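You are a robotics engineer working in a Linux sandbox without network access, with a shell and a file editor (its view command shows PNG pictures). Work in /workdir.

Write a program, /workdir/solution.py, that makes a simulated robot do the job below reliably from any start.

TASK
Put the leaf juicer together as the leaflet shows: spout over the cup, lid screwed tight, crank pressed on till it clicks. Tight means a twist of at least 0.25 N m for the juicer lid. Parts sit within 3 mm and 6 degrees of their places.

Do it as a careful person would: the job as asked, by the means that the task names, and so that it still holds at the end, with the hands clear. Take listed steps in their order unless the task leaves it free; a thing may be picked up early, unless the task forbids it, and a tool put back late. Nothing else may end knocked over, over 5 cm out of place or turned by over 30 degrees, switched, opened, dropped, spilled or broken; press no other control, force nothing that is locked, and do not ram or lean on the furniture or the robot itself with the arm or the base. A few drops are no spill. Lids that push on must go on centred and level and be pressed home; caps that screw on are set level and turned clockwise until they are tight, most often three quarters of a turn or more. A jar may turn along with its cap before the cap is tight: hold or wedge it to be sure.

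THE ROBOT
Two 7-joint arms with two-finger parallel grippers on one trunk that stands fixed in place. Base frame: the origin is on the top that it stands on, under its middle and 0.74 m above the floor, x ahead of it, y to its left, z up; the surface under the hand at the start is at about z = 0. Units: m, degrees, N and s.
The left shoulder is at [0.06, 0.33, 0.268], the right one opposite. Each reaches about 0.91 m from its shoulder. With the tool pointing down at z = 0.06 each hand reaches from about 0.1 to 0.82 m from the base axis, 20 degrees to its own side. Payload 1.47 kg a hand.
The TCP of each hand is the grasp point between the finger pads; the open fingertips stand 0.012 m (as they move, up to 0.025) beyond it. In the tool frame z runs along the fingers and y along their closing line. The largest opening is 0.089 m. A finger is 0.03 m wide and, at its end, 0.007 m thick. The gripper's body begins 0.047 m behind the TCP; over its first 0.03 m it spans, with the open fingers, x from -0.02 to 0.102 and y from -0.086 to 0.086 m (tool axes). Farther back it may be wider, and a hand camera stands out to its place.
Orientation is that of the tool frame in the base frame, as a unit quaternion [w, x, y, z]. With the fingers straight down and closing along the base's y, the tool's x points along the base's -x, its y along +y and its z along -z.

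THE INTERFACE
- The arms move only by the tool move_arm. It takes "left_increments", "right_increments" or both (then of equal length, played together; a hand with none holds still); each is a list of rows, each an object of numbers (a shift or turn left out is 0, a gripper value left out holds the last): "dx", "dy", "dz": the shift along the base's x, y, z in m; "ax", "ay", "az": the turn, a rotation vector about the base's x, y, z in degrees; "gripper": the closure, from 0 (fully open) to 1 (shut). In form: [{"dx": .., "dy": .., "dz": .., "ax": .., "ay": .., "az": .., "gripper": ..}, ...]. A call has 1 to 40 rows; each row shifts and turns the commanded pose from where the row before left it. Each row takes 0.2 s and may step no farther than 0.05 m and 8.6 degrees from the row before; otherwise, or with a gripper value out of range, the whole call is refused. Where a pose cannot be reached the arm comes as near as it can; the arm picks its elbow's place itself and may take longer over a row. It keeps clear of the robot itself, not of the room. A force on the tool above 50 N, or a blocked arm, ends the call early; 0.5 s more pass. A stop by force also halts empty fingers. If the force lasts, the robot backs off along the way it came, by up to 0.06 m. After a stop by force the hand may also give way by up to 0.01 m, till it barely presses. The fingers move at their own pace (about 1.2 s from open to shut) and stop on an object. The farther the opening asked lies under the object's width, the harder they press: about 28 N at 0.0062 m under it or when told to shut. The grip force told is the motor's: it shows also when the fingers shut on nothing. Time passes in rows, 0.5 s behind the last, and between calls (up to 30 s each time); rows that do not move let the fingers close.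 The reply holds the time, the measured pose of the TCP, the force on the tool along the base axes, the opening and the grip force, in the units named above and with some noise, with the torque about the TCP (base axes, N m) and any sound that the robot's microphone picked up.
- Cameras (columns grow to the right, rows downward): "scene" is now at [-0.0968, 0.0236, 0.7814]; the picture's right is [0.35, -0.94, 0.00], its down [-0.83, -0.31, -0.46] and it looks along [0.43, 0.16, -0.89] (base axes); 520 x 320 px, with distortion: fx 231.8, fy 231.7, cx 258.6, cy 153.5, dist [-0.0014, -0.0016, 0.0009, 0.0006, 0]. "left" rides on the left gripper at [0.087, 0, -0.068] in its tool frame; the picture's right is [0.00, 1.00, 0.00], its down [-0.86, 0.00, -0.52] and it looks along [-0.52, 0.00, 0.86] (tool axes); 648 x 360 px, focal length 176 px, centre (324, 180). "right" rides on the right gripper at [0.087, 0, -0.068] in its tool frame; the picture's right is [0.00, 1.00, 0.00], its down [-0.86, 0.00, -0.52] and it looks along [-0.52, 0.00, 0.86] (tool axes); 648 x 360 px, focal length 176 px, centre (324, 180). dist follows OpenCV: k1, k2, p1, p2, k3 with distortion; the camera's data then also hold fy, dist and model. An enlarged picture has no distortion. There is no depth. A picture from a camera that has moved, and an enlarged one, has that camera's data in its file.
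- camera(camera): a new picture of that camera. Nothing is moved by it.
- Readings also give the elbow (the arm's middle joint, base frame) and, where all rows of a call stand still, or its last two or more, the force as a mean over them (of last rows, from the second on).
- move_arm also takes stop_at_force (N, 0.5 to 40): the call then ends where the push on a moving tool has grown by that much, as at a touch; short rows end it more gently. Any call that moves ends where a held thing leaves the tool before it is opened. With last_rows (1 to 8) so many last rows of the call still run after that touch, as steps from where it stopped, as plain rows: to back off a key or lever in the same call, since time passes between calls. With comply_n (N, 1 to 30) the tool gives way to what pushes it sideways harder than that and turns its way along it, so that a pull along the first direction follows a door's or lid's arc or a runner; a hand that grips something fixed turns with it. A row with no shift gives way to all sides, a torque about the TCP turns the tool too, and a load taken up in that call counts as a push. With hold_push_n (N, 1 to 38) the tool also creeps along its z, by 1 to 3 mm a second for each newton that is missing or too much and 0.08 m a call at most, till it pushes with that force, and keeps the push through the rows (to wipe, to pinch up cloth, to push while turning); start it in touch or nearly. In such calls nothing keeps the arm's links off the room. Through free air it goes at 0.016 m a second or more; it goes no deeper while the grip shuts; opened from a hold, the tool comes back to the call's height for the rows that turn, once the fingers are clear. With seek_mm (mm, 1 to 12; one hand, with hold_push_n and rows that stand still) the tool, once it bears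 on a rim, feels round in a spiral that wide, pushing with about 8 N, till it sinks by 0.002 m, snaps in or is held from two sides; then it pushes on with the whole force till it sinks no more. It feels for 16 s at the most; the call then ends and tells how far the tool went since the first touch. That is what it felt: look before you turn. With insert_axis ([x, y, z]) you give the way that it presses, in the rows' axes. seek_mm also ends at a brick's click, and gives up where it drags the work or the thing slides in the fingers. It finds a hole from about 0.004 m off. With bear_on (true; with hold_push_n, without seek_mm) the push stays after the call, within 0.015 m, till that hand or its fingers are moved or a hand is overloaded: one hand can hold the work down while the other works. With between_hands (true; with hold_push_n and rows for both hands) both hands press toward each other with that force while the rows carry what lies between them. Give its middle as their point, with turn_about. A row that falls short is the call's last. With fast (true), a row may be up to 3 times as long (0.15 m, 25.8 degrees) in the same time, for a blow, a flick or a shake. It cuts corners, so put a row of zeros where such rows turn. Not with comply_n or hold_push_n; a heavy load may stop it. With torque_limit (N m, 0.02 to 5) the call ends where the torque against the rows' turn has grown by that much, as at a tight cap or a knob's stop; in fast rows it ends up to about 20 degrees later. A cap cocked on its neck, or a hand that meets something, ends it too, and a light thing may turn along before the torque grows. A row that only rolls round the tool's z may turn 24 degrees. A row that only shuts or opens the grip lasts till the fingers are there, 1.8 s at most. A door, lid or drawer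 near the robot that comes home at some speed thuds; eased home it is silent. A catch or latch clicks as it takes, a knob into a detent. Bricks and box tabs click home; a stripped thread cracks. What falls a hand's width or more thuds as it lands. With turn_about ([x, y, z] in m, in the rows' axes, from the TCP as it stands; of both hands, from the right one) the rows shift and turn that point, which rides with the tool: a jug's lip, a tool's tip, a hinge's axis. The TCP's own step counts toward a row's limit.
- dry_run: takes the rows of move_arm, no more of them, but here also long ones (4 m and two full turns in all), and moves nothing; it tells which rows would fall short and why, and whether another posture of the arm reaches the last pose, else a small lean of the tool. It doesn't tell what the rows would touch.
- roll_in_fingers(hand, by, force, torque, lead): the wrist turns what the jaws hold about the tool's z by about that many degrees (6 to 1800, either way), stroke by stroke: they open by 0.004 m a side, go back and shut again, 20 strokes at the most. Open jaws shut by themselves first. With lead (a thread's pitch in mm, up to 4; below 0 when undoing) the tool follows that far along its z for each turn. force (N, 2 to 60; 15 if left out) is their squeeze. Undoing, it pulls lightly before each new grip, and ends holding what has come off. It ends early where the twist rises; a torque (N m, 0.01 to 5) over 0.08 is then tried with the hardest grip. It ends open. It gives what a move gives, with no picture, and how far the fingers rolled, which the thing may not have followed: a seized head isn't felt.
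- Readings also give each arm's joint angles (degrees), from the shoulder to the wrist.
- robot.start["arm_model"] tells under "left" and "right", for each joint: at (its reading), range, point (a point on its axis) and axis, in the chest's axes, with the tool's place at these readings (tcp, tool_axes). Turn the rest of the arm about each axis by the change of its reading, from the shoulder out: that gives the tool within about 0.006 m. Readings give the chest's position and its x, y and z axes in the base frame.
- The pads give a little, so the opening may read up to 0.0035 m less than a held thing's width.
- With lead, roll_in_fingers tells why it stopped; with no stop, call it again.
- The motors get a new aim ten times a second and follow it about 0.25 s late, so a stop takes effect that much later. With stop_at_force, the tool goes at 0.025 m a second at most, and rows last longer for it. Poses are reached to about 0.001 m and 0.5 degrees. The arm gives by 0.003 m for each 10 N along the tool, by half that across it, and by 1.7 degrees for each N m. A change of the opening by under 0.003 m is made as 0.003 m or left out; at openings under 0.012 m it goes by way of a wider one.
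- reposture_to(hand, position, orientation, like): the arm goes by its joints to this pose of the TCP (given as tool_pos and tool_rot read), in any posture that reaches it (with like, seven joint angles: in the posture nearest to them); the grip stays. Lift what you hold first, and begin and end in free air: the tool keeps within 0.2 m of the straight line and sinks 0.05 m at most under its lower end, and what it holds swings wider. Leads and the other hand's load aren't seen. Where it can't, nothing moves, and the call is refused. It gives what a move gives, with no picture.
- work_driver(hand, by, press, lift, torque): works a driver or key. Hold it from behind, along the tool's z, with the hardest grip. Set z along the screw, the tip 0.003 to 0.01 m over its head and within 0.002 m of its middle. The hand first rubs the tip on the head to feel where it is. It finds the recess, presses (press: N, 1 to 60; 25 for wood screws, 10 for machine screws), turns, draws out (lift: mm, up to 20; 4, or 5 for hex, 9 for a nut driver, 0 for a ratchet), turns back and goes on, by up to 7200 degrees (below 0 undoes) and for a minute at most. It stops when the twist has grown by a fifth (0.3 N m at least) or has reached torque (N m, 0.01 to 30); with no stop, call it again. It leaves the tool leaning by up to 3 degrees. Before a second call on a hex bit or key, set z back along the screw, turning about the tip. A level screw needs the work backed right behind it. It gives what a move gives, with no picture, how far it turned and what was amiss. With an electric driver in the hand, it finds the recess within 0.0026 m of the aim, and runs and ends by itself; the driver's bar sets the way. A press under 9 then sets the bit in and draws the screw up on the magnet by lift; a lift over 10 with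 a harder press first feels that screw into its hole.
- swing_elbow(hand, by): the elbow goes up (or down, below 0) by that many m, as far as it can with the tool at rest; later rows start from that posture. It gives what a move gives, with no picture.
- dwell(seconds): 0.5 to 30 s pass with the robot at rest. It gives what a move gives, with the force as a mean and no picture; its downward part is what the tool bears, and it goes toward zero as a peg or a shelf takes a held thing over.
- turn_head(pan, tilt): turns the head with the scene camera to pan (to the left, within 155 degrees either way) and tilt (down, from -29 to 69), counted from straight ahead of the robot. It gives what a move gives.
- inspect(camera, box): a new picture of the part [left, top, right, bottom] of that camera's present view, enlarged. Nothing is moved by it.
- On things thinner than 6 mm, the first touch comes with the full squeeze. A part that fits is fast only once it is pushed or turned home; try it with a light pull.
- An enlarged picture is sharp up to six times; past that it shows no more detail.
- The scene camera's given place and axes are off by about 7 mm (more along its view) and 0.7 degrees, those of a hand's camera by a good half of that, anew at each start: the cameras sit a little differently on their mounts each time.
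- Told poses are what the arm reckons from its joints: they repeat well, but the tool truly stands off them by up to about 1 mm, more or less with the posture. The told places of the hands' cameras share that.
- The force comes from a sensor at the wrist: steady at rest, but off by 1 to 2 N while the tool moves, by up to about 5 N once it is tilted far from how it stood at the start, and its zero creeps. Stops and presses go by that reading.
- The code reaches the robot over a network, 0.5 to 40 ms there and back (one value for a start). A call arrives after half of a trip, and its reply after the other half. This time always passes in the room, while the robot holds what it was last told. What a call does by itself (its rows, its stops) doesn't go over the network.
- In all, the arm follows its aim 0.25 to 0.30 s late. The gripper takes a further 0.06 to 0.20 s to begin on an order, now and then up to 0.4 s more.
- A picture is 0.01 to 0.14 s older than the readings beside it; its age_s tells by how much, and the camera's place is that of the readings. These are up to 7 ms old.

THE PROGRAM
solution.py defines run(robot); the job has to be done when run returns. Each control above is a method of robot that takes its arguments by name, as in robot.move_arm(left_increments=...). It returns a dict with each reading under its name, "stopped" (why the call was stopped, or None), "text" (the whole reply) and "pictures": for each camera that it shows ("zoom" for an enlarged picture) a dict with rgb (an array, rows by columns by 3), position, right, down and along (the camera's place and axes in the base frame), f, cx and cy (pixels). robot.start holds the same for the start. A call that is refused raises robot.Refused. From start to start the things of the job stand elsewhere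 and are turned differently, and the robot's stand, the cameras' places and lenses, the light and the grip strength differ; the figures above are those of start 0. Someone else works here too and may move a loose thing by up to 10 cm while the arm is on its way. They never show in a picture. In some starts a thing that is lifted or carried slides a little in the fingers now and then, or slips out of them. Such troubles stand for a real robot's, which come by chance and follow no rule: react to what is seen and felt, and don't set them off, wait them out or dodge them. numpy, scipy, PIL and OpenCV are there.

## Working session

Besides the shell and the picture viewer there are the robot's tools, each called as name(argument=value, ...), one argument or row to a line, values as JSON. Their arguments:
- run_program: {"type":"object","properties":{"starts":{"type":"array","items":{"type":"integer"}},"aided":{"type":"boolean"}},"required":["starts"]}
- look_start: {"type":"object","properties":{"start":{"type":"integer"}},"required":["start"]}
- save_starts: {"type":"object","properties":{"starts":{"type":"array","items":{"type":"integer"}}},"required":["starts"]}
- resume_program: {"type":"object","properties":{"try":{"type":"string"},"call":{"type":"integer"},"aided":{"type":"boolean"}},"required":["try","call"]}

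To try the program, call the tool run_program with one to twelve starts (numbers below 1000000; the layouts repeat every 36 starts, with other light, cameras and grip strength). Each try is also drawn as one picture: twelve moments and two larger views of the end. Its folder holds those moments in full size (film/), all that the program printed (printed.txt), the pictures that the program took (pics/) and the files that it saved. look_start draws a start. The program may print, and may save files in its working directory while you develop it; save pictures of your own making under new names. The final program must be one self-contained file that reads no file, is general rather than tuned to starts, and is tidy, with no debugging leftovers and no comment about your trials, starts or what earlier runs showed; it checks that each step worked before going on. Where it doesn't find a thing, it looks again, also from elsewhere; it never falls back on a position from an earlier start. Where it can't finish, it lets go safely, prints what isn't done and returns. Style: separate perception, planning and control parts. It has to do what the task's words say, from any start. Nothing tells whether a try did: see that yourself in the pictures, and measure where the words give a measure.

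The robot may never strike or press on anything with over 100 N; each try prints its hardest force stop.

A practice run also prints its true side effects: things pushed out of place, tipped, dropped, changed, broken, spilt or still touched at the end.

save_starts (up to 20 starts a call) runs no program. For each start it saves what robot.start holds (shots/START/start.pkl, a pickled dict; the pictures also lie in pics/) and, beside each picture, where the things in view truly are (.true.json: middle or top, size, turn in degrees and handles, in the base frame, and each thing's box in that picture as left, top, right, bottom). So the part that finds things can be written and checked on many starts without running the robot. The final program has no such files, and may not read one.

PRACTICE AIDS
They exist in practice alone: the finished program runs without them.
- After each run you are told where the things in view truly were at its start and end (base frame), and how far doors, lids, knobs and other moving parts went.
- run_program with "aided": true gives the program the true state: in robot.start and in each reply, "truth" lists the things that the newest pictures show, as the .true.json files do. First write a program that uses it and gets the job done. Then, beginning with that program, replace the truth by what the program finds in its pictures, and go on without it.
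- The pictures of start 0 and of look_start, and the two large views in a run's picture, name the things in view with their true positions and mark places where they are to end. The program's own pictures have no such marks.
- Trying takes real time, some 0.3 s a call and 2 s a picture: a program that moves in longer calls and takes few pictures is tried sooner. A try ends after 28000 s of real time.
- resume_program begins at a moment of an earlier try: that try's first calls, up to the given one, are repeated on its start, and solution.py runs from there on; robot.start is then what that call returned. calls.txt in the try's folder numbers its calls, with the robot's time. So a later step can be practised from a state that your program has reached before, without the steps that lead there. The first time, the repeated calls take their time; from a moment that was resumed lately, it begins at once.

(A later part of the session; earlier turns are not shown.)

```bash
cd /workdir && cat src/25_arm.py src/27_world.py src/50_routes.py
```

```text
class Arm:
    """One arm's chain of joints. Postures are rows of seven angles in radians."""

    def __init__(self, model, chest):
        points = apply(chest, model["point"])
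        self.axes = unit(np.array(model["axis"])) @ chest[:3, :3].T
        self.home = chest @ pose(model["tcp"], Rotation.from_matrix(np.transpose(model["tool_axes"])).as_matrix())
        for joint, angle in enumerate(model["at"]):
            undo = pose(points[joint]) @ turn(self.axes[joint], -angle) @ pose(-points[joint])
            points[joint:], self.home = apply(undo, points[joint:]), undo @ self.home
            self.axes[joint:] = self.axes[joint:] @ undo[:3, :3].T
        self.points, self.shoulder = points, points[1]
        self.foot = shift(*self.shoulder[:2])
        self.handed, self.outward = np.sign(self.axes[0, 2]), np.sign(self.shoulder[1])
        self.roll_turn = np.sign(self.axes[6] @ self.home[:3, 2]) * np.eye(7)[6]   # rolls the tool about its z
        self.limits = np.radians(model["range"]).T
        self.skews = np.cross(np.eye(3), self.axes[:, None])
        balls = [(link, self.shoulder + np.multiply(place, (MM, self.handed * MM, MM)), radius * MM)
                 for link, start, end, radius in ARM_RODS
                 for place in np.linspace(start, end, int(np.linalg.norm(np.subtract(end, start)) / 40) + 2)]
        self.ball_links, self.ball_centres, self.ball_radii = map(np.array, zip(*balls))

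    def links(self, postures):
        """How each link has moved from where it is when the arm stands straight up."""
        moved = np.tile(np.eye(4), (len(postures), 8, 1, 1))
        angles = postures[:, :, None, None]
        spins = np.eye(3) + np.sin(angles) * self.skews + (1 - np.cos(angles)) * (self.skews @ self.skews)
        moved[:, 1:, :3, :3] = spins
        moved[:, 1:, :3, 3] = self.points - (spins @ self.points[..., None])[..., 0]
        for joint in range(1, 7):
            moved[:, joint + 1] = moved[:, joint] @ moved[:, joint + 1]
        return moved

    def tools(self, postures):
        return self.links(postures)[:, 7] @ self.home

    def balls(self, postures, in_hand=np.empty((0, 3))):
        """Where the centres of the balls that fill the arm are, followed by some points of the tool's frame."""
        moved = self.links(postures)
        return np.concatenate([*(apply(moved[:, link], self.ball_centres[self.ball_links == link]) for link in range(2, 8)),
                               apply(moved[:, 7] @ self.home, in_hand)], 1)

    def solve(self, targets, postures, rounds=8, locked=()):
        """Postures that put the tool on the targets with the least turning, and whether each does."""
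        for _ in range(rounds):
            moved = self.links(postures)
            tools, spins = moved[:, 7] @ self.home, moved[:, :7, :3, :3]
            axes = (spins @ self.axes[..., None])[..., 0]
            levers = tools[:, None, :3, 3] - moved[:, :7, :3, 3] - (spins @ self.points[..., None])[..., 0]
            effects = np.concatenate([np.cross(axes, levers), 0.3 * axes], 2)
            effects[:, list(locked)] = 0
            twists = Rotation.from_matrix(targets[:, :3, :3] @ tools[:, :3, :3].transpose(0, 2, 1)).as_rotvec()
            errors = np.c_[targets[:, :3, 3] - tools[:, :3, 3], 0.3 * twists]
            damped = effects.transpose(0, 2, 1) @ effects + 1e-4 * np.eye(6)
            steps = (effects @ np.linalg.solve(damped, errors[..., None]))[..., 0]
            postures = postures + steps / np.maximum(1, abs(steps).max(1, keepdims=True) / 0.5)
        return postures, np.linalg.norm(errors, axis=1) < 0.5 * MM

    def postures(self, targets, swivel):
        """Elbow-up postures for the targets, with the upper arm rolled by this angle."""
        away = targets[:, :3, 3] - 0.25 * targets[:, :3, 2] - self.shoulder
        seeds = np.tile(np.radians([0, 0, swivel, 110, 0, 70, 0]), (len(targets), 1))
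        seeds[:, 0] = self.handed * np.arctan2(away[:, 1], away[:, 0]) - 0.7 * seeds[:, 2]
        roll = self.tools(seeds)[:, :3, :3].transpose(0, 2, 1) @ targets[:, :3, :3]
        seeds += np.arctan2(roll[:, 1, 0] - roll[:, 0, 1], roll[:, 0, 0] + roll[:, 1, 1])[:, None] * self.roll_turn
        postures, solved = self.solve(targets, seeds, 16, locked=[2])
        return np.radians(wrap(np.degrees(postures))), solved

    def past_mast(self, postures):
        """Whether the hand has swung inward as far as the mast, or farther."""
        x, y = (self.tools(postures)[:, :2, 3] - self.shoulder[:2]).T
        return np.degrees(np.arctan2(self.outward * y, x)) < -95

    def slack(self, postures):
        """How many degrees the nearest joint stop is away."""
        return np.degrees(np.minimum(postures - self.limits[0], self.limits[1] - postures)).min(-1)


class World:
    """What is known so far of the robot and of the things round it."""

    def __init__(self, start):
        chest = pose(start["chest position"], np.transpose(start["chest axes"]))
        self.arms = {side: Arm(start["arm_model"][side], chest) for side in SIDES}
        self.postures, self.tools, self.openings = {}, {}, {}
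        self.table = None
        self.places = {}    # poses of the things that stand somewhere
        self.fitted = []    # the parts that are in the juicer
        self.loads = {}     # for a hand that holds a part: the part and its pose in the tool's frame
        self.ways = {thing: thing.rest_poses[:thing.usual] for thing in (base, *PARTS)}   # how each may lie now
        self.trails = {}    # where the parts were last that have been lost
        self.read(start)

    def read(self, reply):
        for side in SIDES:
            rotation = Rotation.from_quat(np.roll(reply[f"{side}_tool_rot"], -1)).as_matrix()
            self.tools[side] = pose(reply[f"{side}_tool_pos"], rotation)
            self.postures[side] = np.radians(reply[f"{side}_joint angles"])
            self.openings[side] = reply[f"{side}_opening"]

    def load_pose(self, side):
        return self.tools[side] @ self.loads[side][1]

    def unload(self, side):
        """Notes that a part has left the fingers where they are. Gives the part."""
        part = self.loads[side][0]
        self.places[part] = self.load_pose(side)
        del self.loads[side]
        return part

    def middle(self, thing):
        return apply(self.places[thing], thing.shape.middle)

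    def changed_near(self, part, before):
        """Whether a part or anything near it lies otherwise than at these earlier places."""
        return any(thing not in before or length(apply(frame - before[thing], thing.shape.skin)).max() > 8 * MM
                   for thing, frame in self.places.items() if length(self.middle(thing) - self.middle(part)) < 0.2)

    def loose_parts(self):
        held = [part for part, _ in self.loads.values()]
        return [part for part in SEARCH_ORDER if part not in self.fitted + held]

    def lose(self, part):
        """Notes that a part may now lie anywhere and any way up."""
        if part in self.places:
            self.trails[part] = self.places.pop(part)[:3, 3]
        self.ways[part] = part.rest_poses

    def things(self, without=()):
        """The placed shapes of what stands on the table or is held."""
        held = [(part, self.load_pose(side)) for side, (part, _) in self.loads.items()]
        return [(thing.shape, frame) for thing, frame in [*self.places.items(), *held] if thing not in without]

    def stands(self, foot=ARM_FOOT):
        """The placed shapes of those parts of the robot that never move."""
        return [(MAST, np.eye(4))] + [(foot, arm.foot) for arm in self.arms.values()]

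    def keep_outs(self):
        """The stands with the space round them into which the robot won't take a hand."""
        return self.stands(ARM_KEEP_OUT)

    def body(self, side):
        """The placed shapes of an arm and its hand."""
        arm = self.arms[side]
        return [(Shape(Balls(arm.balls(self.postures[side][None])[0], arm.ball_radii)), np.eye(4)),
                (gripper(round(self.openings[side] / MM)), self.tools[side])]

    def robot_shapes(self):
        return self.stands() + self.body("left") + self.body("right")

    def on_table(self, points, margin):
        return (abs(apply(inverse(self.table), points)[:, :2]) < TABLE_HALF - margin).all(1)

    def table_points(self, spacing, margin, z=0.0):
        spans = [np.arange(margin - half, half - margin, spacing) for half in TABLE_HALF]
        return apply(self.table, grid(*spans, [z]))


def room_at(points, solids):
    """How far points lie from the nearest of these placed shapes."""
    return np.min([shape.gap(frame, points) for shape, frame in solids], axis=0)


# ======================================================================================
# Planning: ways through the air
# ======================================================================================

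LOW_THINGS = 0.11      # no loose part stands higher
TALL_THINGS = 0.28     # nor does the leaflet
MARGIN = 0.025         # kept from everything on the way
SCATTER = np.radians([12, 12, 12, 15, 8, 8, 40])   # of the postures that are tried near a route's ends


class NoWay(Trouble):
    """An arm can't get to where it is wanted."""


def high_postures(arm, radii, bearings, rolls):
    """Postures with the hand high up and pointing down, at bearings from the shoulder that count outward."""
    radius, bearing, roll = grid(radii, bearings, rolls).T
    tools = flat_pose(*arm.shoulder[:2], 0.36, bearing * arm.outward) @ flat_pose(radius, 0, 0, 180 + roll) @ TOOL_DOWN
    postures, solved = arm.postures(tools, 0)
    return postures[solved & (arm.slack(postures) > 4)]


class Airspace:
    """Finds postures and routes that keep an arm, its hand and its load clear of everything."""

    def __init__(self, world):
        self.world = world
        self.perches = {side: high_postures(arm, [0.21, 0.3, 0.44, 0.58], range(-130, 171, 20), [-135, -65, 0, 65, 135])
                        for side, arm in world.arms.items()}
        self.parkings = {side: self.balls(side, high_postures(arm, [0.3, 0.55], range(-10, 171, 20), [0]))
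                         for side, arm in world.arms.items()}

    def balls(self, side, postures, opening=None):
        """Balls that wrap the arm, its hand and its load in each posture: centres, radii and link numbers."""
        arm = self.world.arms[side]
        if side in self.world.loads and opening is None:
            part, grasp = self.world.loads[side]
            centres, radii = hand_balls(self.world.openings[side])
            centres, radii = np.vstack([centres, apply(grasp, part.shape.middle)]), np.r_[radii, part.shape.radius]
        else:
            centres, radii = hand_balls(opening or WIDEST)
        return arm.balls(postures, centres), np.r_[arm.ball_radii, radii], np.r_[arm.ball_links, np.full(len(radii), 8)]

    def tall_things(self):
        tall = [(thing.shape, frame) for thing, frame in self.world.places.items()
                if apply(frame, thing.shape.skin)[:, 2].max() > LOW_THINGS]
        return tall + [(WALLS, self.world.table)]

    def rooms(self, centres, radii, links, solids):
        """For each posture, the room left to each solid, to the robot's stands and to the arm itself."""
        outer, wrist, upper = links >= 4, links >= 6, links <= 3
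        rooms = [(shape.gap(frame, centres) - radii).min(1) for shape, frame in solids]
        rooms.append((room_at(centres[:, outer], self.world.keep_outs()) - radii[outer]).min(1))
        rooms.append((gaps_between(centres[:, wrist], centres[:, upper], radii[upper]) - radii[wrist, None]).min((1, 2)))
        return np.transpose(rooms)

    def flight_rooms(self, centres, radii, links, solids):
        """As `rooms`, and the height over what may stand on the table as well."""
        floor = np.where((links >= 4) & (leaflet not in self.world.places), TALL_THINGS, LOW_THINGS)
        return np.c_[self.rooms(centres, radii, links, solids), (centres[..., 2] - radii - floor).min(1)]

    def wrapped(self, side, postures):
        """An arm in all of these postures at once, as a placed shape."""
        centres, radii, _ = self.balls(side, postures)
        return Shape(Balls(centres.reshape(-1, 3), np.tile(radii, len(postures)))), np.eye(4)

    def free_perches(self, side, solids):
        perches = self.perches[side]
        return perches[self.flight_rooms(*self.balls(side, perches), solids).min(1) > 1.5 * MARGIN]

    def routes(self, side, stops, later=()):
        """A route that takes the other arm out of the way, if need be, and this arm's route to the first stop.

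        The other arm has to be clear of all the stops, and had best be clear of the way to the later ones too.
        """
        present = self.world.postures[side]
        aside = Roadmap(self, other(side), present)
        legs = itertools.pairwise([present, *stops, *later])
        way = np.vstack([np.linspace(a, b, int(effort(b - a) / 0.3) + 2) for a, b in legs])
        centres, radii, _ = self.balls(other(side), aside.nodes)
        needed, wanted = (np.array([(shape.gap(frame, balls) - radii).min() for balls in centres])
                          for shape, frame in (self.wrapped(side, np.array(stops)), self.wrapped(side, way)))
        drawbacks = np.where(needed > 0.012, 80 * np.maximum(0, 0.06 - needed) + 25 * np.maximum(0, 0.06 - wanted), np.inf)
        drawbacks += 5 * aside.arm.past_mast(aside.nodes) + 2 * (centres[:, -1, 0] < -0.15)
        drawbacks[1:aside.first_perch] += 1
        for _ in range(3):
            retreat = aside.path(drawbacks)
            if retreat is None:
                break
            try:
                return aside.legs(retreat), self.route(side, stops[0], aside.nodes[retreat[-1]])
            except NoWay:
                drawbacks[length(aside.nodes[:, :4] - aside.nodes[retreat[-1], :4]) < 0.5] = np.inf
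        raise NoWay(f"the {side} arm has no free way")

    def route(self, side, goal, beside):
        """An arm's route to a posture while the other arm stands in the posture `beside`."""
        roadmap = Roadmap(self, side, beside, goal)
        path = roadmap.path(np.where(np.arange(len(roadmap.nodes)) == 1, 0, np.inf))
        if path is None:
            raise NoWay(f"the {side} arm has no free way")
        return roadmap.legs(path)

    def route_home(self, side):
        """A route that takes an arm back to its own side, as far as that is possible."""
        roadmap = Roadmap(self, side, self.world.postures[other(side)])
        home = high_postures(roadmap.arm, [0.4], [30], [0])
        return roadmap.legs(roadmap.path(5 * effort((roadmap.nodes - home) * (np.arange(7) < 6))) or [])

    def room_beside(self, side, centres, radii):
        """For the balls of an arm in some postures, the most room that the other arm can leave them."""
        parked, sizes, links = self.parkings[other(side)]
        free = self.flight_rooms(parked, sizes, links, self.tall_things()).min(1) > MARGIN
        near = (length(centres - self.world.arms[other(side)].shoulder) < 0.35).any(1)
        room = np.full(len(centres), 0.2)
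        if near.any():
            room[near] = np.max([(gaps_between(centres[near], balls[links < 5], sizes[links < 5]) - radii[:, None]).min((1, 2))
                                 for balls in parked[free]], axis=0)
        return room

    def lookouts(self, points):
        """For postures of either arm: the side, the posture, and how well its camera sees each point."""
        screens = self.world.things() + self.world.stands()
        found = []
        for side, arm in self.world.arms.items():
            perches = self.free_perches(side, self.tall_things())
            perches = perches[~arm.past_mast(perches)]
            for posture, camera in zip(perches, arm.tools(perches) @ CAMERA_MOUNT):
                x, y, z = apply(inverse(camera), points).T
                ranges = np.linalg.norm(points - camera[:3, 3], axis=1)
                seen = (abs(x) < 1.3 * z) & (y > -0.85 * z) & (y < 0.1 * z) & (ranges < 0.65)
                if seen.any():
                    seen[seen] = np.isinf(range_to(screens, camera[:3, 3], unit(points[seen] - camera[:3, 3])))
                    found.append((side, posture, seen * (1.2 - ranges)))
        return found


class Roadmap:
    """Postures of an arm, the present one and any goal first, joined by straight lines of the joints.

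    The other arm stands in the posture `beside`. A line is checked only when a path is to use it.
    """

    def __init__(self, airspace, side, beside, *goal):
        self.airspace, self.side, self.arm = airspace, side, airspace.world.arms[side]
        self.solids = airspace.tall_things() + [airspace.wrapped(other(side), beside[None])]
        ends = np.array([airspace.world.postures[side], *goal])
        self.end_balls = airspace.balls(side, ends)
        self.end_rooms = airspace.flight_rooms(*self.end_balls, self.solids)
        raised, solved = self.arm.solve(shift(z=0.12) @ self.arm.tools(ends), ends)
        near = np.repeat(ends, 60, 0) + np.random.default_rng(0).normal(size=(60 * len(ends), 7)) * SCATTER
        near = np.vstack([raised[solved], near])
        special = np.vstack([ends, near[(self.arm.slack(near) > 4) & self.clear(near)]])
        self.first_perch = len(special)
        self.nodes = np.vstack([special, airspace.free_perches(side, self.solids)])
        self.costs = 0.5 + effort(self.nodes - self.nodes[:, None])
        between = self.costs[len(ends):, len(ends):]
        between[between > 1.5] = np.inf
        self.passable = functools.cache(self.check_line)

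    def clear(self, postures):
        """Whether each posture keeps the margin, which is smaller near an end that has less room itself."""
        balls = self.airspace.balls(self.side, postures)
        away = length(balls[0][:, None] - self.end_balls[0]).mean(2)
        needed = np.minimum(MARGIN, (self.end_rooms + 0.1 * away[..., None]).min(1) - 4 * MM)
        return (self.airspace.flight_rooms(*balls, self.solids) >= needed).all(1)

    def check_line(self, first, second):
        return self.clear(joint_line(self.nodes[first], self.nodes[second])).all()

    def path(self, drawbacks):
        """The nodes on the way to the node for which the way's cost and the drawback add up to the least."""
        for _ in range(1500):
            totals, before = dijkstra(self.costs, indices=0, return_predecessors=True)
            if np.isinf(totals + drawbacks).all():
                break
            path = [np.argmin(totals + drawbacks)]
            while path[0] != 0:
                path.insert(0, before[path[0]])
            blocked = [(a, b) for a, b in itertools.pairwise(path) if not self.passable(a, b)]
            if not blocked:
                return path
            for a, b in blocked:
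                self.costs[a, b] = self.costs[b, a] = np.inf
        return None

    def legs(self, path):
        """The postures to go through along a path, with its needless corners cut."""
        if len(path) < 2:
            return []
        reach = max(index for index in range(1, len(path)) if self.passable(path[0], path[index]))
        return short_legs(self.arm, self.nodes[path[0]], self.nodes[path[reach]]) + self.legs(path[reach:])


def other(side):
    return SIDES[1 - SIDES.index(side)]


def effort(turns):
    """How much of a move these joint turns are; the last joint counts least."""
    return length(turns * (1, 1, 1, 1, 0.6, 0.6, 0.35))


def joint_line(start, end):
    return np.linspace(start, end, int(effort(end - start) / 0.06) + 2)


def short_legs(arm, start, end):
    """Cuts a line of the joints into legs in which the tool neither swings wide nor sags."""
    path = arm.tools(np.linspace(start, end, 9))[:, :3, 3]
    wide = np.linalg.norm(path - np.linspace(path[0], path[-1], 9), axis=1).max()
    if wide < 0.13 and path[:, 2].min() > path[[0, -1], 2].min() - 0.025:
        return [end]
    return short_legs(arm, start, (start + end) / 2) + short_legs(arm, (start + end) / 2, end)
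```

```bash
cd /workdir && cat src/55_grasps.py src/60_control.py
```

```text
# ======================================================================================
# Planning: which hand takes a part how, and where to
# ======================================================================================

class OutOfReach(Trouble):
    """No way is known to get a part from where it lies into the juicer."""

    weight = 2


@dataclasses.dataclass
class Site:
    """A pose of the tool that an arm can come straight down to or, in the air, along its fingers."""

    tool: np.ndarray
    entry: np.ndarray        # the pose at which the straight way begins
    postures: np.ndarray     # from there to the site
    cost: float


@dataclasses.dataclass
class Move:
    """One carry of a part: into the juicer or, if it has to be turned up or passed on, to a spot on the table."""

    part: Thing
    side: str
    grip: Grip
    hold: np.ndarray      # the tool's pose in the part's frame
    pick: Site
    drop: Site = None
    target: np.ndarray = None
    seats: bool = False
    cost: float = 0.0
    giver: "Move" = None  # the other hand's move that brings the part, if it is taken over in the air

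    @property
    def first(self):
        return self.giver or self


EASY = 7          # a cost up to which no better way is sought
BACK_OFF = 0.1    # how far apart the hands stand before and after they meet


def cheapest(moves):
    return min(filter(None, moves), key=lambda move: move.cost, default=None)


def shortfall(values, ample, least):
    """A cost that is 0 for ample values, nears 1 as they shrink and is endless below the least."""
    return np.where(values < least, np.inf, np.maximum(0, 1 - values / ample) ** 2)


class Planner:
    def __init__(self, world, airspace):
        self.world, self.airspace = world, airspace
        self.spoilt = []     # sides and tool poses at which something has gone wrong

    def next_move(self, part):
        """The first carry of the cheapest way to get a part into the juicer."""
        best, place = None, self.world.places[part]
        for stops, passed in ((0, False), (1, False), (0, True), (1, True), (2, False)):
            best = cheapest([best, self.best_move(part, place, stops, passed)])
            if best and best.cost < EASY * (1 + stops + passed):
                break
        if best is None:
            raise OutOfReach(f"neither hand can bring the {part.name} to its place")
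        return best

    def best_move(self, part, place, stops, passed=False):
        """The first carry of the cheapest way with so many stops on the table; at the last the part stands upright."""
        if passed and tilt_of(place) < 45:
            return None
        picks = self.picks(part, place, part.grips + part.other_grips if stops or passed else part.grips)
        if passed:
            picks = self.takeovers(part, picks)
        if stops == 0:
            return cheapest(self.fittings(part, picks))
        options = []
        for move in self.stagings(part, picks, [rest for rest in part.rest_poses if (tilt_of(rest) < 1) == (stops == 1)]):
            onward = self.best_move(part, move.target, stops - 1)
            if onward:
                options.append(dataclasses.replace(move, cost=move.cost + onward.cost + 3))
                if onward.cost < EASY * stops or len(options) == 3:
                    break
        return cheapest(options)

    def way_down(self, move):
        """The rest of a carry that puts the part in the fingers down on the table."""
        best = cheapest(self.stagings(move.part, [move], move.part.rest_poses))
        if best is None:
            raise Trouble(f"there is no place to put the {move.part.name} down")
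        return best

    def handling(self, part, grips):
        """The cheapest way to get the fingers onto a part that stays where it is."""
        best = cheapest(self.picks(part, self.world.places[part], grips))
        if best is None:
            raise OutOfReach(f"neither hand can get at the {part.name}")
        return best

    def picks(self, part, place, grips):
        """All ways to take up a part that lies at this pose."""
        moves, ignored = [], [part, *self.in_line(part, place)]
        for grip in grips:
            holds = np.array([grip.hold(bearing) for bearing in grip.bearings])
            holds = holds[handy(place @ holds)]
            if len(holds) and not grip.aside:
                fingers = apply(holds, gripper(round(grip.width + grip.spare)).skin)
                holds = holds[part.shape.gap(np.eye(4), fingers).min(1) > 2.5 * MM]
            for side in SIDES if len(holds) else ():
                sites = self.sites(side, grip.width + grip.spare, place @ holds, self.lift(part, place), ignored)
                moves += [Move(part, side, grip, hold, site,
                               cost=site.cost + 0.5 * effort(site.postures[0] - self.world.postures[side]))
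                          for hold, site in zip(holds, sites) if site]
        return moves

    def takeovers(self, part, picks):
        """For the picks of a part that isn't upright, how the other hand can take it by its top in the air."""
        grip, moves = part.grips[0], []
        holds = np.array([grip.hold(bearing) for bearing in grip.bearings])
        hands = apply(holds, gripper(round(WIDEST / MM)).skin)
        meetings = {side: list(filter(None, self.midair_sites(side, self.meeting_poses(side)))) for side in SIDES if picks}
        for (giver, _), alike in itertools.groupby(picks, lambda pick: (pick.side, pick.grip)):
            pick, taker = cheapest(alike), other(giver)
            rooms = gripper(round(pick.grip.width)).gap(pick.hold, hands).min(1)
            for hold in holds[rooms > max(4 * MM, rooms.max() - 0.5 * MM)][:2] if meetings[taker] else ():
                tools = np.array([site.tool for site in meetings[taker]]) @ inverse(hold) @ pick.hold
                moves.append(cheapest(
                    Move(part, taker, grip, hold, taking, giver=dataclasses.replace(pick, drop=giving),
                         cost=pick.cost + giving.cost + taking.cost + 3)
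                    for taking, giving in zip(meetings[taker], self.midair_sites(giver, tools)) if giving))
        return sorted(filter(None, moves), key=lambda move: move.side)

    def meeting_poses(self, side):
        """Poses of a tool high over the table in which it points level toward the other arm's side."""
        x, y, z, heading, roll = grid([0.25, 0.38, 0.5], np.linspace(-0.3, 0.3, 5), [0.22, 0.3], [-30, 0, 30], range(0, 360, 90)).T
        tools = (flat_pose(x, y, z, heading - 90 * self.world.arms[side].outward) @ turn(Y_AXIS, 90)
                 @ flat_pose(0, 0, 0, roll))
        return tools[self.world.on_table(tools[:, :3, 3], 0.15)]

    def fittings(self, part, picks):
        """Those picks that can go on into the juicer, each with where it ends."""
        seat = self.world.places[base] @ part.seat_pose
        moves = []
        for (side, _), alike in itertools.groupby(picks, lambda pick: (pick.side, pick.grip)):
            alike = sorted(alike, key=lambda pick: pick.cost)[:None if part.keyed else 1]
            yaws = [0] if part.keyed else range(0, 360, 15)
            moves += self.carries(side, part, [(pick, seat @ turn(Z_AXIS, yaw)) for pick in alike for yaw in yaws], True)
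        return moves

    def stagings(self, part, picks, rests):
        """The cheapest few carries to a free spot on the table, no two to the same spot and way of lying."""
        targets = [(spot, yaw) for spot in self.free_spots(part) for yaw in range(0, 360, 30)]
        moves = []
        for rest in rests:
            centred = pose(-apply(rest, part.shape.middle) * (1, 1, 0)) @ rest
            found = []
            for (side, _), alike in itertools.groupby(picks, lambda pick: (pick.side, pick.grip)):
                pick = cheapest([pick for pick in alike if handy((rest @ pick.hold)[None])[0]])
                if pick and targets:
                    found += self.carries(side, part, [(pick, flat_pose(*spot, yaw) @ centred) for spot, yaw in targets], False)
            by_spot = collections.defaultdict(list)
            for move in found:
                by_spot[tuple(np.round(apply(move.target, part.shape.middle), 3))].append(move)
            moves += map(cheapest, by_spot.values())
        return sorted(moves, key=lambda move: move.cost)[:6]

    def carries(self, side, part, pairs, seats):
        """Moves for pairs of a pick and a target, as far as the arm can set the part down there."""
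        tools = np.array([target @ pick.hold for pick, target in pairs])
        grip = pairs[0][0].grip
        lift = max(self.lift(part, target) for _, target in pairs)
        sites = self.sites(side, grip.width + min(grip.spare, 12), tools, lift, [part, *self.in_line(part, pairs[0][1])])
        return [dataclasses.replace(pick, drop=site, target=target, seats=seats,
                                    cost=pick.cost + site.cost + 0.3 * effort(site.postures[0] - pick.pick.postures[0]))
                for (pick, target), site in zip(pairs, sites) if site]

    def free_spots(self, part):
        """A few clear spots on the table, those first that both arms reach with ease."""
        points = self.world.table_points(0.025, 0.1, 0.02)
        points = points[points[:, 0] > 0.12]
        room = room_at(points, self.world.things(without=[part]) + self.world.stands() + [(WALLS, self.world.table)])
        reaches = np.array([np.linalg.norm(points[:, :2] - arm.shoulder[:2], axis=1) for arm in self.world.arms.values()])
        awkward = np.maximum(0, abs(reaches - 0.45) - 0.12)
        merits = np.where(room > 0.065, 1 + 3 * np.minimum(room, 0.13) - awkward.sum(0) - 2 * awkward.min(0), 0)
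        return [(x, y, 0) for x, y, _ in peaks(points, merits, 0.12, 6, 0)]

    def in_line(self, part, place):
        """The fitted parts that a part at this pose is in or on."""
        middle = apply(place, part.shape.middle)
        return [thing for thing in self.world.fitted if length((self.world.places[thing][:3, 3] - middle)[:2]) < 0.036]

    def lift(self, part, place):
        """How far a part has to rise from this pose to pass over everything near it."""
        tops = [apply(frame, thing.shape.skin)[:, 2].max() for thing, frame in self.world.places.items()
                if thing in self.world.fitted and np.linalg.norm((frame - place)[:2, 3]) < 0.13]
        return max(tops + [LOW_THINGS]) + MARGIN + 0.005 + part.shape.radius - apply(place, part.shape.middle)[2]

    def sites(self, side, opening_mm, tools, lift, ignored):
        """For each tool pose a site, or None where the hand or the arm can't get there."""
        arm, sites = self.world.arms[side], [None] * len(tools)
        wrists = np.linalg.norm(tools[:, :3, 3] - 0.25 * tools[:, :3, 2] - arm.shoulder, axis=1)
        costs = np.where(handy(tools) & (wrists < 0.74), (180 - tilt_of(tools)) / 60, np.inf)
        for tool in (tool for hand, tool in self.spoilt if hand == side):
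            costs += (length(tools[:, :3, 3] - tool[:3, 3]) < 0.05) * (1.5 + 3 * (abs(tools - tool).max((1, 2)) < 0.4))
        solids = self.world.things(without=ignored) + [(WALLS, self.world.table)]
        chosen = np.flatnonzero(np.isfinite(costs))
        if len(chosen):
            costs[chosen] += 4 * shortfall(self.hand_room(opening_mm, tools[chosen], solids), 0.02, 2 * MM)
        for swivel in (0, 35, -35, 70, -70):
            chosen = [index for index, site in enumerate(sites)
                      if np.isfinite(costs[index]) and (site is None or site.cost > costs[index] + 0.5 + abs(swivel) / 100)]
            if not chosen:
                break
            postures, hardship = self.descents(side, opening_mm * MM, tools[chosen], lift, swivel, solids)
            for index, stages, cost in zip(chosen, postures.swapaxes(0, 1), costs[chosen] + hardship):
                if cost < (sites[index].cost if sites[index] else np.inf):
                    sites[index] = Site(tools[index], shift(z=lift) @ tools[index], stages, cost)
        return sites

    def hand_room(self, opening_mm, tools, solids):
        """The least room that the hand has on its way down to each of these poses."""
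        hand = gripper(round(opening_mm))
        near = [(shape, frame) for shape, frame in solids + self.world.keep_outs()
                if shape.gap(frame, tools[:, :3, 3]).min() < 0.2]
        room = np.where(apply(tools, hand.skin)[..., 2].min(1) > 0.5 * MM, 0.1, -1)
        centres, radii = hand_balls(opening_mm * MM)
        for rise, (shape, frame) in itertools.product((0, 0.03, 0.07), near):
            raised = shift(z=rise) @ tools
            close = (room > 0) & ((shape.gap(frame, apply(raised, centres)) - radii).min(1) < 0.02)
            if close.any():
                room[close] = np.minimum(room[close], shape.gap(frame, apply(raised[close], hand.skin)).min(1))
        return room

    def descents(self, side, opening, tools, lift, swivel, solids):
        """The postures over, halfway down to and at each tool pose, and how hard these are on the arm."""
        arm = self.world.arms[side]
        stages = [arm.postures(shift(z=lift) @ tools, swivel)]
        for rise in (lift / 2, 0):
            stages.append(arm.solve(shift(z=rise) @ tools, stages[-1][0], 6))
        postures, solved = map(np.array, zip(*stages))
        centres, radii, links = self.airspace.balls(side, postures.reshape(-1, 7), opening)
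        bare = links < 8
        large = [(shape, frame) for shape, frame in solids if shape.radius > 0.1]
        rooms = np.c_[self.airspace.rooms(centres[:, bare], radii[bare], links[bare], large),
                      (centres[:, bare, 2] - radii[bare]).min(1)].min(1).reshape(3, -1).min(0)
        rooms = np.minimum(rooms, self.airspace.rooms(centres[:len(tools)], radii, links, large).min(1))
        beside = self.airspace.room_beside(side, centres, radii).reshape(3, -1).min(0)
        costs = (abs(swivel) / 100 + 3 * arm.past_mast(postures[0]) + strain(arm, postures)
                 + 4 * shortfall(rooms, 0.05, 0.008) + 3 * shortfall(beside, 0.08, 0.012))
        return postures, np.where(solved.all(0), costs, np.inf)

    def midair_sites(self, side, tools):
        """For each tool pose in the air a site, or None where the arm can't get there."""
        arm = self.world.arms[side]
        stages = [arm.postures(tools @ shift(z=-BACK_OFF), 0)]
        stages.append(arm.solve(tools, stages[0][0]))
        postures, solved = map(np.array, zip(*stages))
        rooms = self.airspace.flight_rooms(*self.airspace.balls(side, postures.reshape(-1, 7), WIDEST),
                                           self.airspace.tall_things()).min(1).reshape(2, -1).min(0)
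        costs = strain(arm, postures) + 4 * shortfall(rooms, 0.06, MARGIN) + 4 * tools[:, 2, 3]
        return [Site(tool, tool @ shift(z=-BACK_OFF), stages, cost) if cost < np.inf else None
                for tool, stages, cost in zip(tools, postures.swapaxes(0, 1), np.where(solved.all(0), costs, np.inf))]

    def free_roll(self, side, longest):
        """The ends of a span of turns about the fingers, from the present pose, in which the hand meets nothing."""
        world, angles = self.world, np.arange(-longest, longest + 1, 10)
        arm = world.arms[side]
        postures = world.postures[side] + np.radians(angles)[:, None] * arm.roll_turn
        solids = (world.things(without=[base, *PARTS]) + [(WALLS, world.table)]
                  + [self.airspace.wrapped(other(side), world.postures[other(side)][None])])
        rooms = self.airspace.rooms(*self.airspace.balls(side, postures), solids).min(1)
        slacks = arm.slack(postures)
        blocked = angles[(rooms < min(0.015, rooms[angles == 0][0] - MM)) | (slacks < min(12, slacks[angles == 0][0]))]
        low = blocked[blocked < 0].max(initial=-longest - 10) + 10
        high = blocked[blocked > 0].min(initial=longest + 10) - 10
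        span = min(longest, high - low)
        start = np.clip(-span / 2, low, high - span)
        return start, start + span


def strain(arm, postures):
    """How hard some stages of postures are on the arm: near a stop, stretched out, or with a straight wrist."""
    return (2 * shortfall(arm.slack(postures).min(0), 20, 2) + 3 * shortfall(np.degrees(postures[..., 3]).min(0), 60, 25)
            + shortfall(abs(np.degrees(postures[..., 5])).min(0), 20, 5))


def handy(tools):
    """Whether the fingers point down or slant, closing level, with the camera not underneath."""
    return (tools[:, 2, 2] < -0.35) & (abs(tools[:, 2, 1]) < 0.15) & (tools[:, 2, 0] > -0.5)


# ======================================================================================
# Control: moving the arms and the fingers
# ======================================================================================

class Lost(Trouble):
    """A part has left the fingers or its place, through no fault of the plan."""

    weight = 0.5


class Link:
    """The robot's controls. Each reply keeps the world up to date."""

    def __init__(self, robot, world):
        self.robot, self.world = robot, world
        self.settled = True

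    def __call__(self, control, **arguments):
        try:
            reply = getattr(self.robot, control)(**arguments)
        except self.robot.Refused as refusal:
            raise Trouble(f"{control} was refused: {refusal}") from refusal
        if "left_tool_pos" in reply:
            self.world.read(reply)
            self.settled = control == "dwell"
        return reply

    def settle(self):
        if not self.settled:
            self("dwell", seconds=0.5)


class Motion:
    def __init__(self, link, world, airspace):
        self.link, self.world, self.airspace = link, world, airspace
        self.asked = dict.fromkeys(SIDES, WIDEST)

    def fingers(self, side, opening):
        self.asked[side] = opening = float(np.clip(opening, 0, WIDEST))
        self.link("move_arm", **{f"{side}_increments": [{"gripper": 1 - opening / WIDEST}]})

    def grasp(self, side, grip):
        """Shuts the fingers hard. Tells whether they stopped on something as wide as this grip."""
        self.fingers(side, (grip.width - 10) * MM)
        return -4.5 < self.world.openings[side] / MM - grip.width < 3

    def check_loads(self):
        for side, (part, _) in self.world.loads.items():
            if self.world.openings[side] < self.asked[side] + 2.5 * MM:
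                self.world.lose(self.world.unload(side))
                raise Lost(f"the {part.name} slipped out of the fingers")

    def rows(self, side, rows, **options):
        """Plays rows of twists. Tells whether something stopped them, and gives the last reply's text."""
        names = ("dx", "dy", "dz", "ax", "ay", "az")
        rows = [dict(zip(names, map(float, np.r_[row[:3], np.degrees(row[3:])]))) for row in rows]
        for first in range(0, len(rows), 40):
            reply = self.link("move_arm", **{f"{side}_increments": rows[first:first + 40]}, **options)
            self.check_loads()
            if reply["stopped"]:
                break
        return bool(reply["stopped"]), reply["text"]

    def glide(self, side, target, step=0.03, **options):
        """Takes the tool straight toward a pose. Tells whether something stopped it."""
        return self.rows(side, rows_between(self.world.tools[side], target, step), **options)[0]

    def reach(self, side, target, step=0.03):
        """Takes the tool straight to a pose through free air."""
        if self.glide(side, target, step) or distance(self.world.tools[side], target) > 5 * MM:
            raise Trouble(f"the {side} hand didn't get where it should")

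    def lower(self, side, target, gentle=0.006, force=4):
        """Takes the tool to a pose below, slowly over the last stretch. Tells whether it touched something."""
        start = self.world.tools[side]
        if start[2, 3] - target[2, 3] > gentle + MM:
            near = shift(z=gentle) @ target
            rows = rows_between(start, near, 0.005) + rows_between(near, target, 0.0015)
        else:
            rows = rows_between(start, target, 0.0015)
        return self.rows(side, rows, stop_at_force=force)[0]

    def ease(self, side, way):
        """Shifts the tool by a vector, gently at first."""
        start = self.world.tools[side]
        eased = pose(unit(way) * min(length(way), 0.016)) @ start
        self.rows(side, rows_between(start, eased, 0.008) + rows_between(eased, pose(way) @ start, 0.025))

    def rise(self, side, height):
        """Takes the tool straight up to this height."""
        way = height - self.world.tools[side][2, 3]
        if way > MM:
            self.ease(side, way * Z_AXIS)

    def back_off(self, side, site):
        """Takes the tool out along a site's straight way, if it is on that way."""
        outward, left = unit((site.entry - site.tool)[:3, 3]), (site.entry - self.world.tools[side])[:3, 3]
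        if left @ outward > MM and length(np.cross(left, outward)) < 0.06:
            self.ease(side, left @ outward * outward)

    def press(self, side, force, rows=10, **options):
        """Pushes along the fingers with this force for a while. Gives the reply's text."""
        return self.rows(side, np.zeros((rows, 6)), hold_push_n=force, **options)[1]

    def feel_for_hole(self, side):
        self.press(side, 8, seek_mm=3, insert_axis=[0, 0, -1])

    def travel(self, side, stops, later=()):
        """Takes an arm through the air to the first of some postures, and the other one out of the way of all."""
        try:
            retreat, advance = self.airspace.routes(side, stops, later)
        except NoWay:
            self.follow(side, self.airspace.route_home(side))
            retreat, advance = self.airspace.routes(side, stops, later)
        self.follow(other(side), retreat)
        self.follow(side, advance)

    def follow(self, side, route):
        arm = self.world.arms[side]
        for posture in route:
            tool = arm.tools(posture[None])[0]
            try:
                stopped = self.link("reposture_to", hand=side, position=tool[:3, 3].tolist(),
                                    orientation=np.roll(Rotation.from_matrix(tool[:3, :3]).as_quat(), 1).tolist(),
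                                    like=np.degrees(posture).tolist())["stopped"]
            except Trouble:
                path = arm.tools(joint_line(self.world.postures[side], posture))
                stopped, _ = self.rows(side, [row for a, b in zip(path, path[1:]) for row in rows_between(a, b, 0.04)])
            self.check_loads()
            if stopped or distance(self.world.tools[side], tool) > 0.02:
                raise Trouble(f"the {side} arm was stopped on its way")


def rows_between(start, end, step):
    """Equal twists, along and about the base's axes, that lead from one pose to another."""
    twist = np.r_[end[:3, 3] - start[:3, 3], twist_of(end @ inverse(start))[3:]]
    count = int(max(np.linalg.norm(twist[:3]) / step, np.degrees(np.linalg.norm(twist[3:])) / 7)) + 1
    return [twist / count] * count
```

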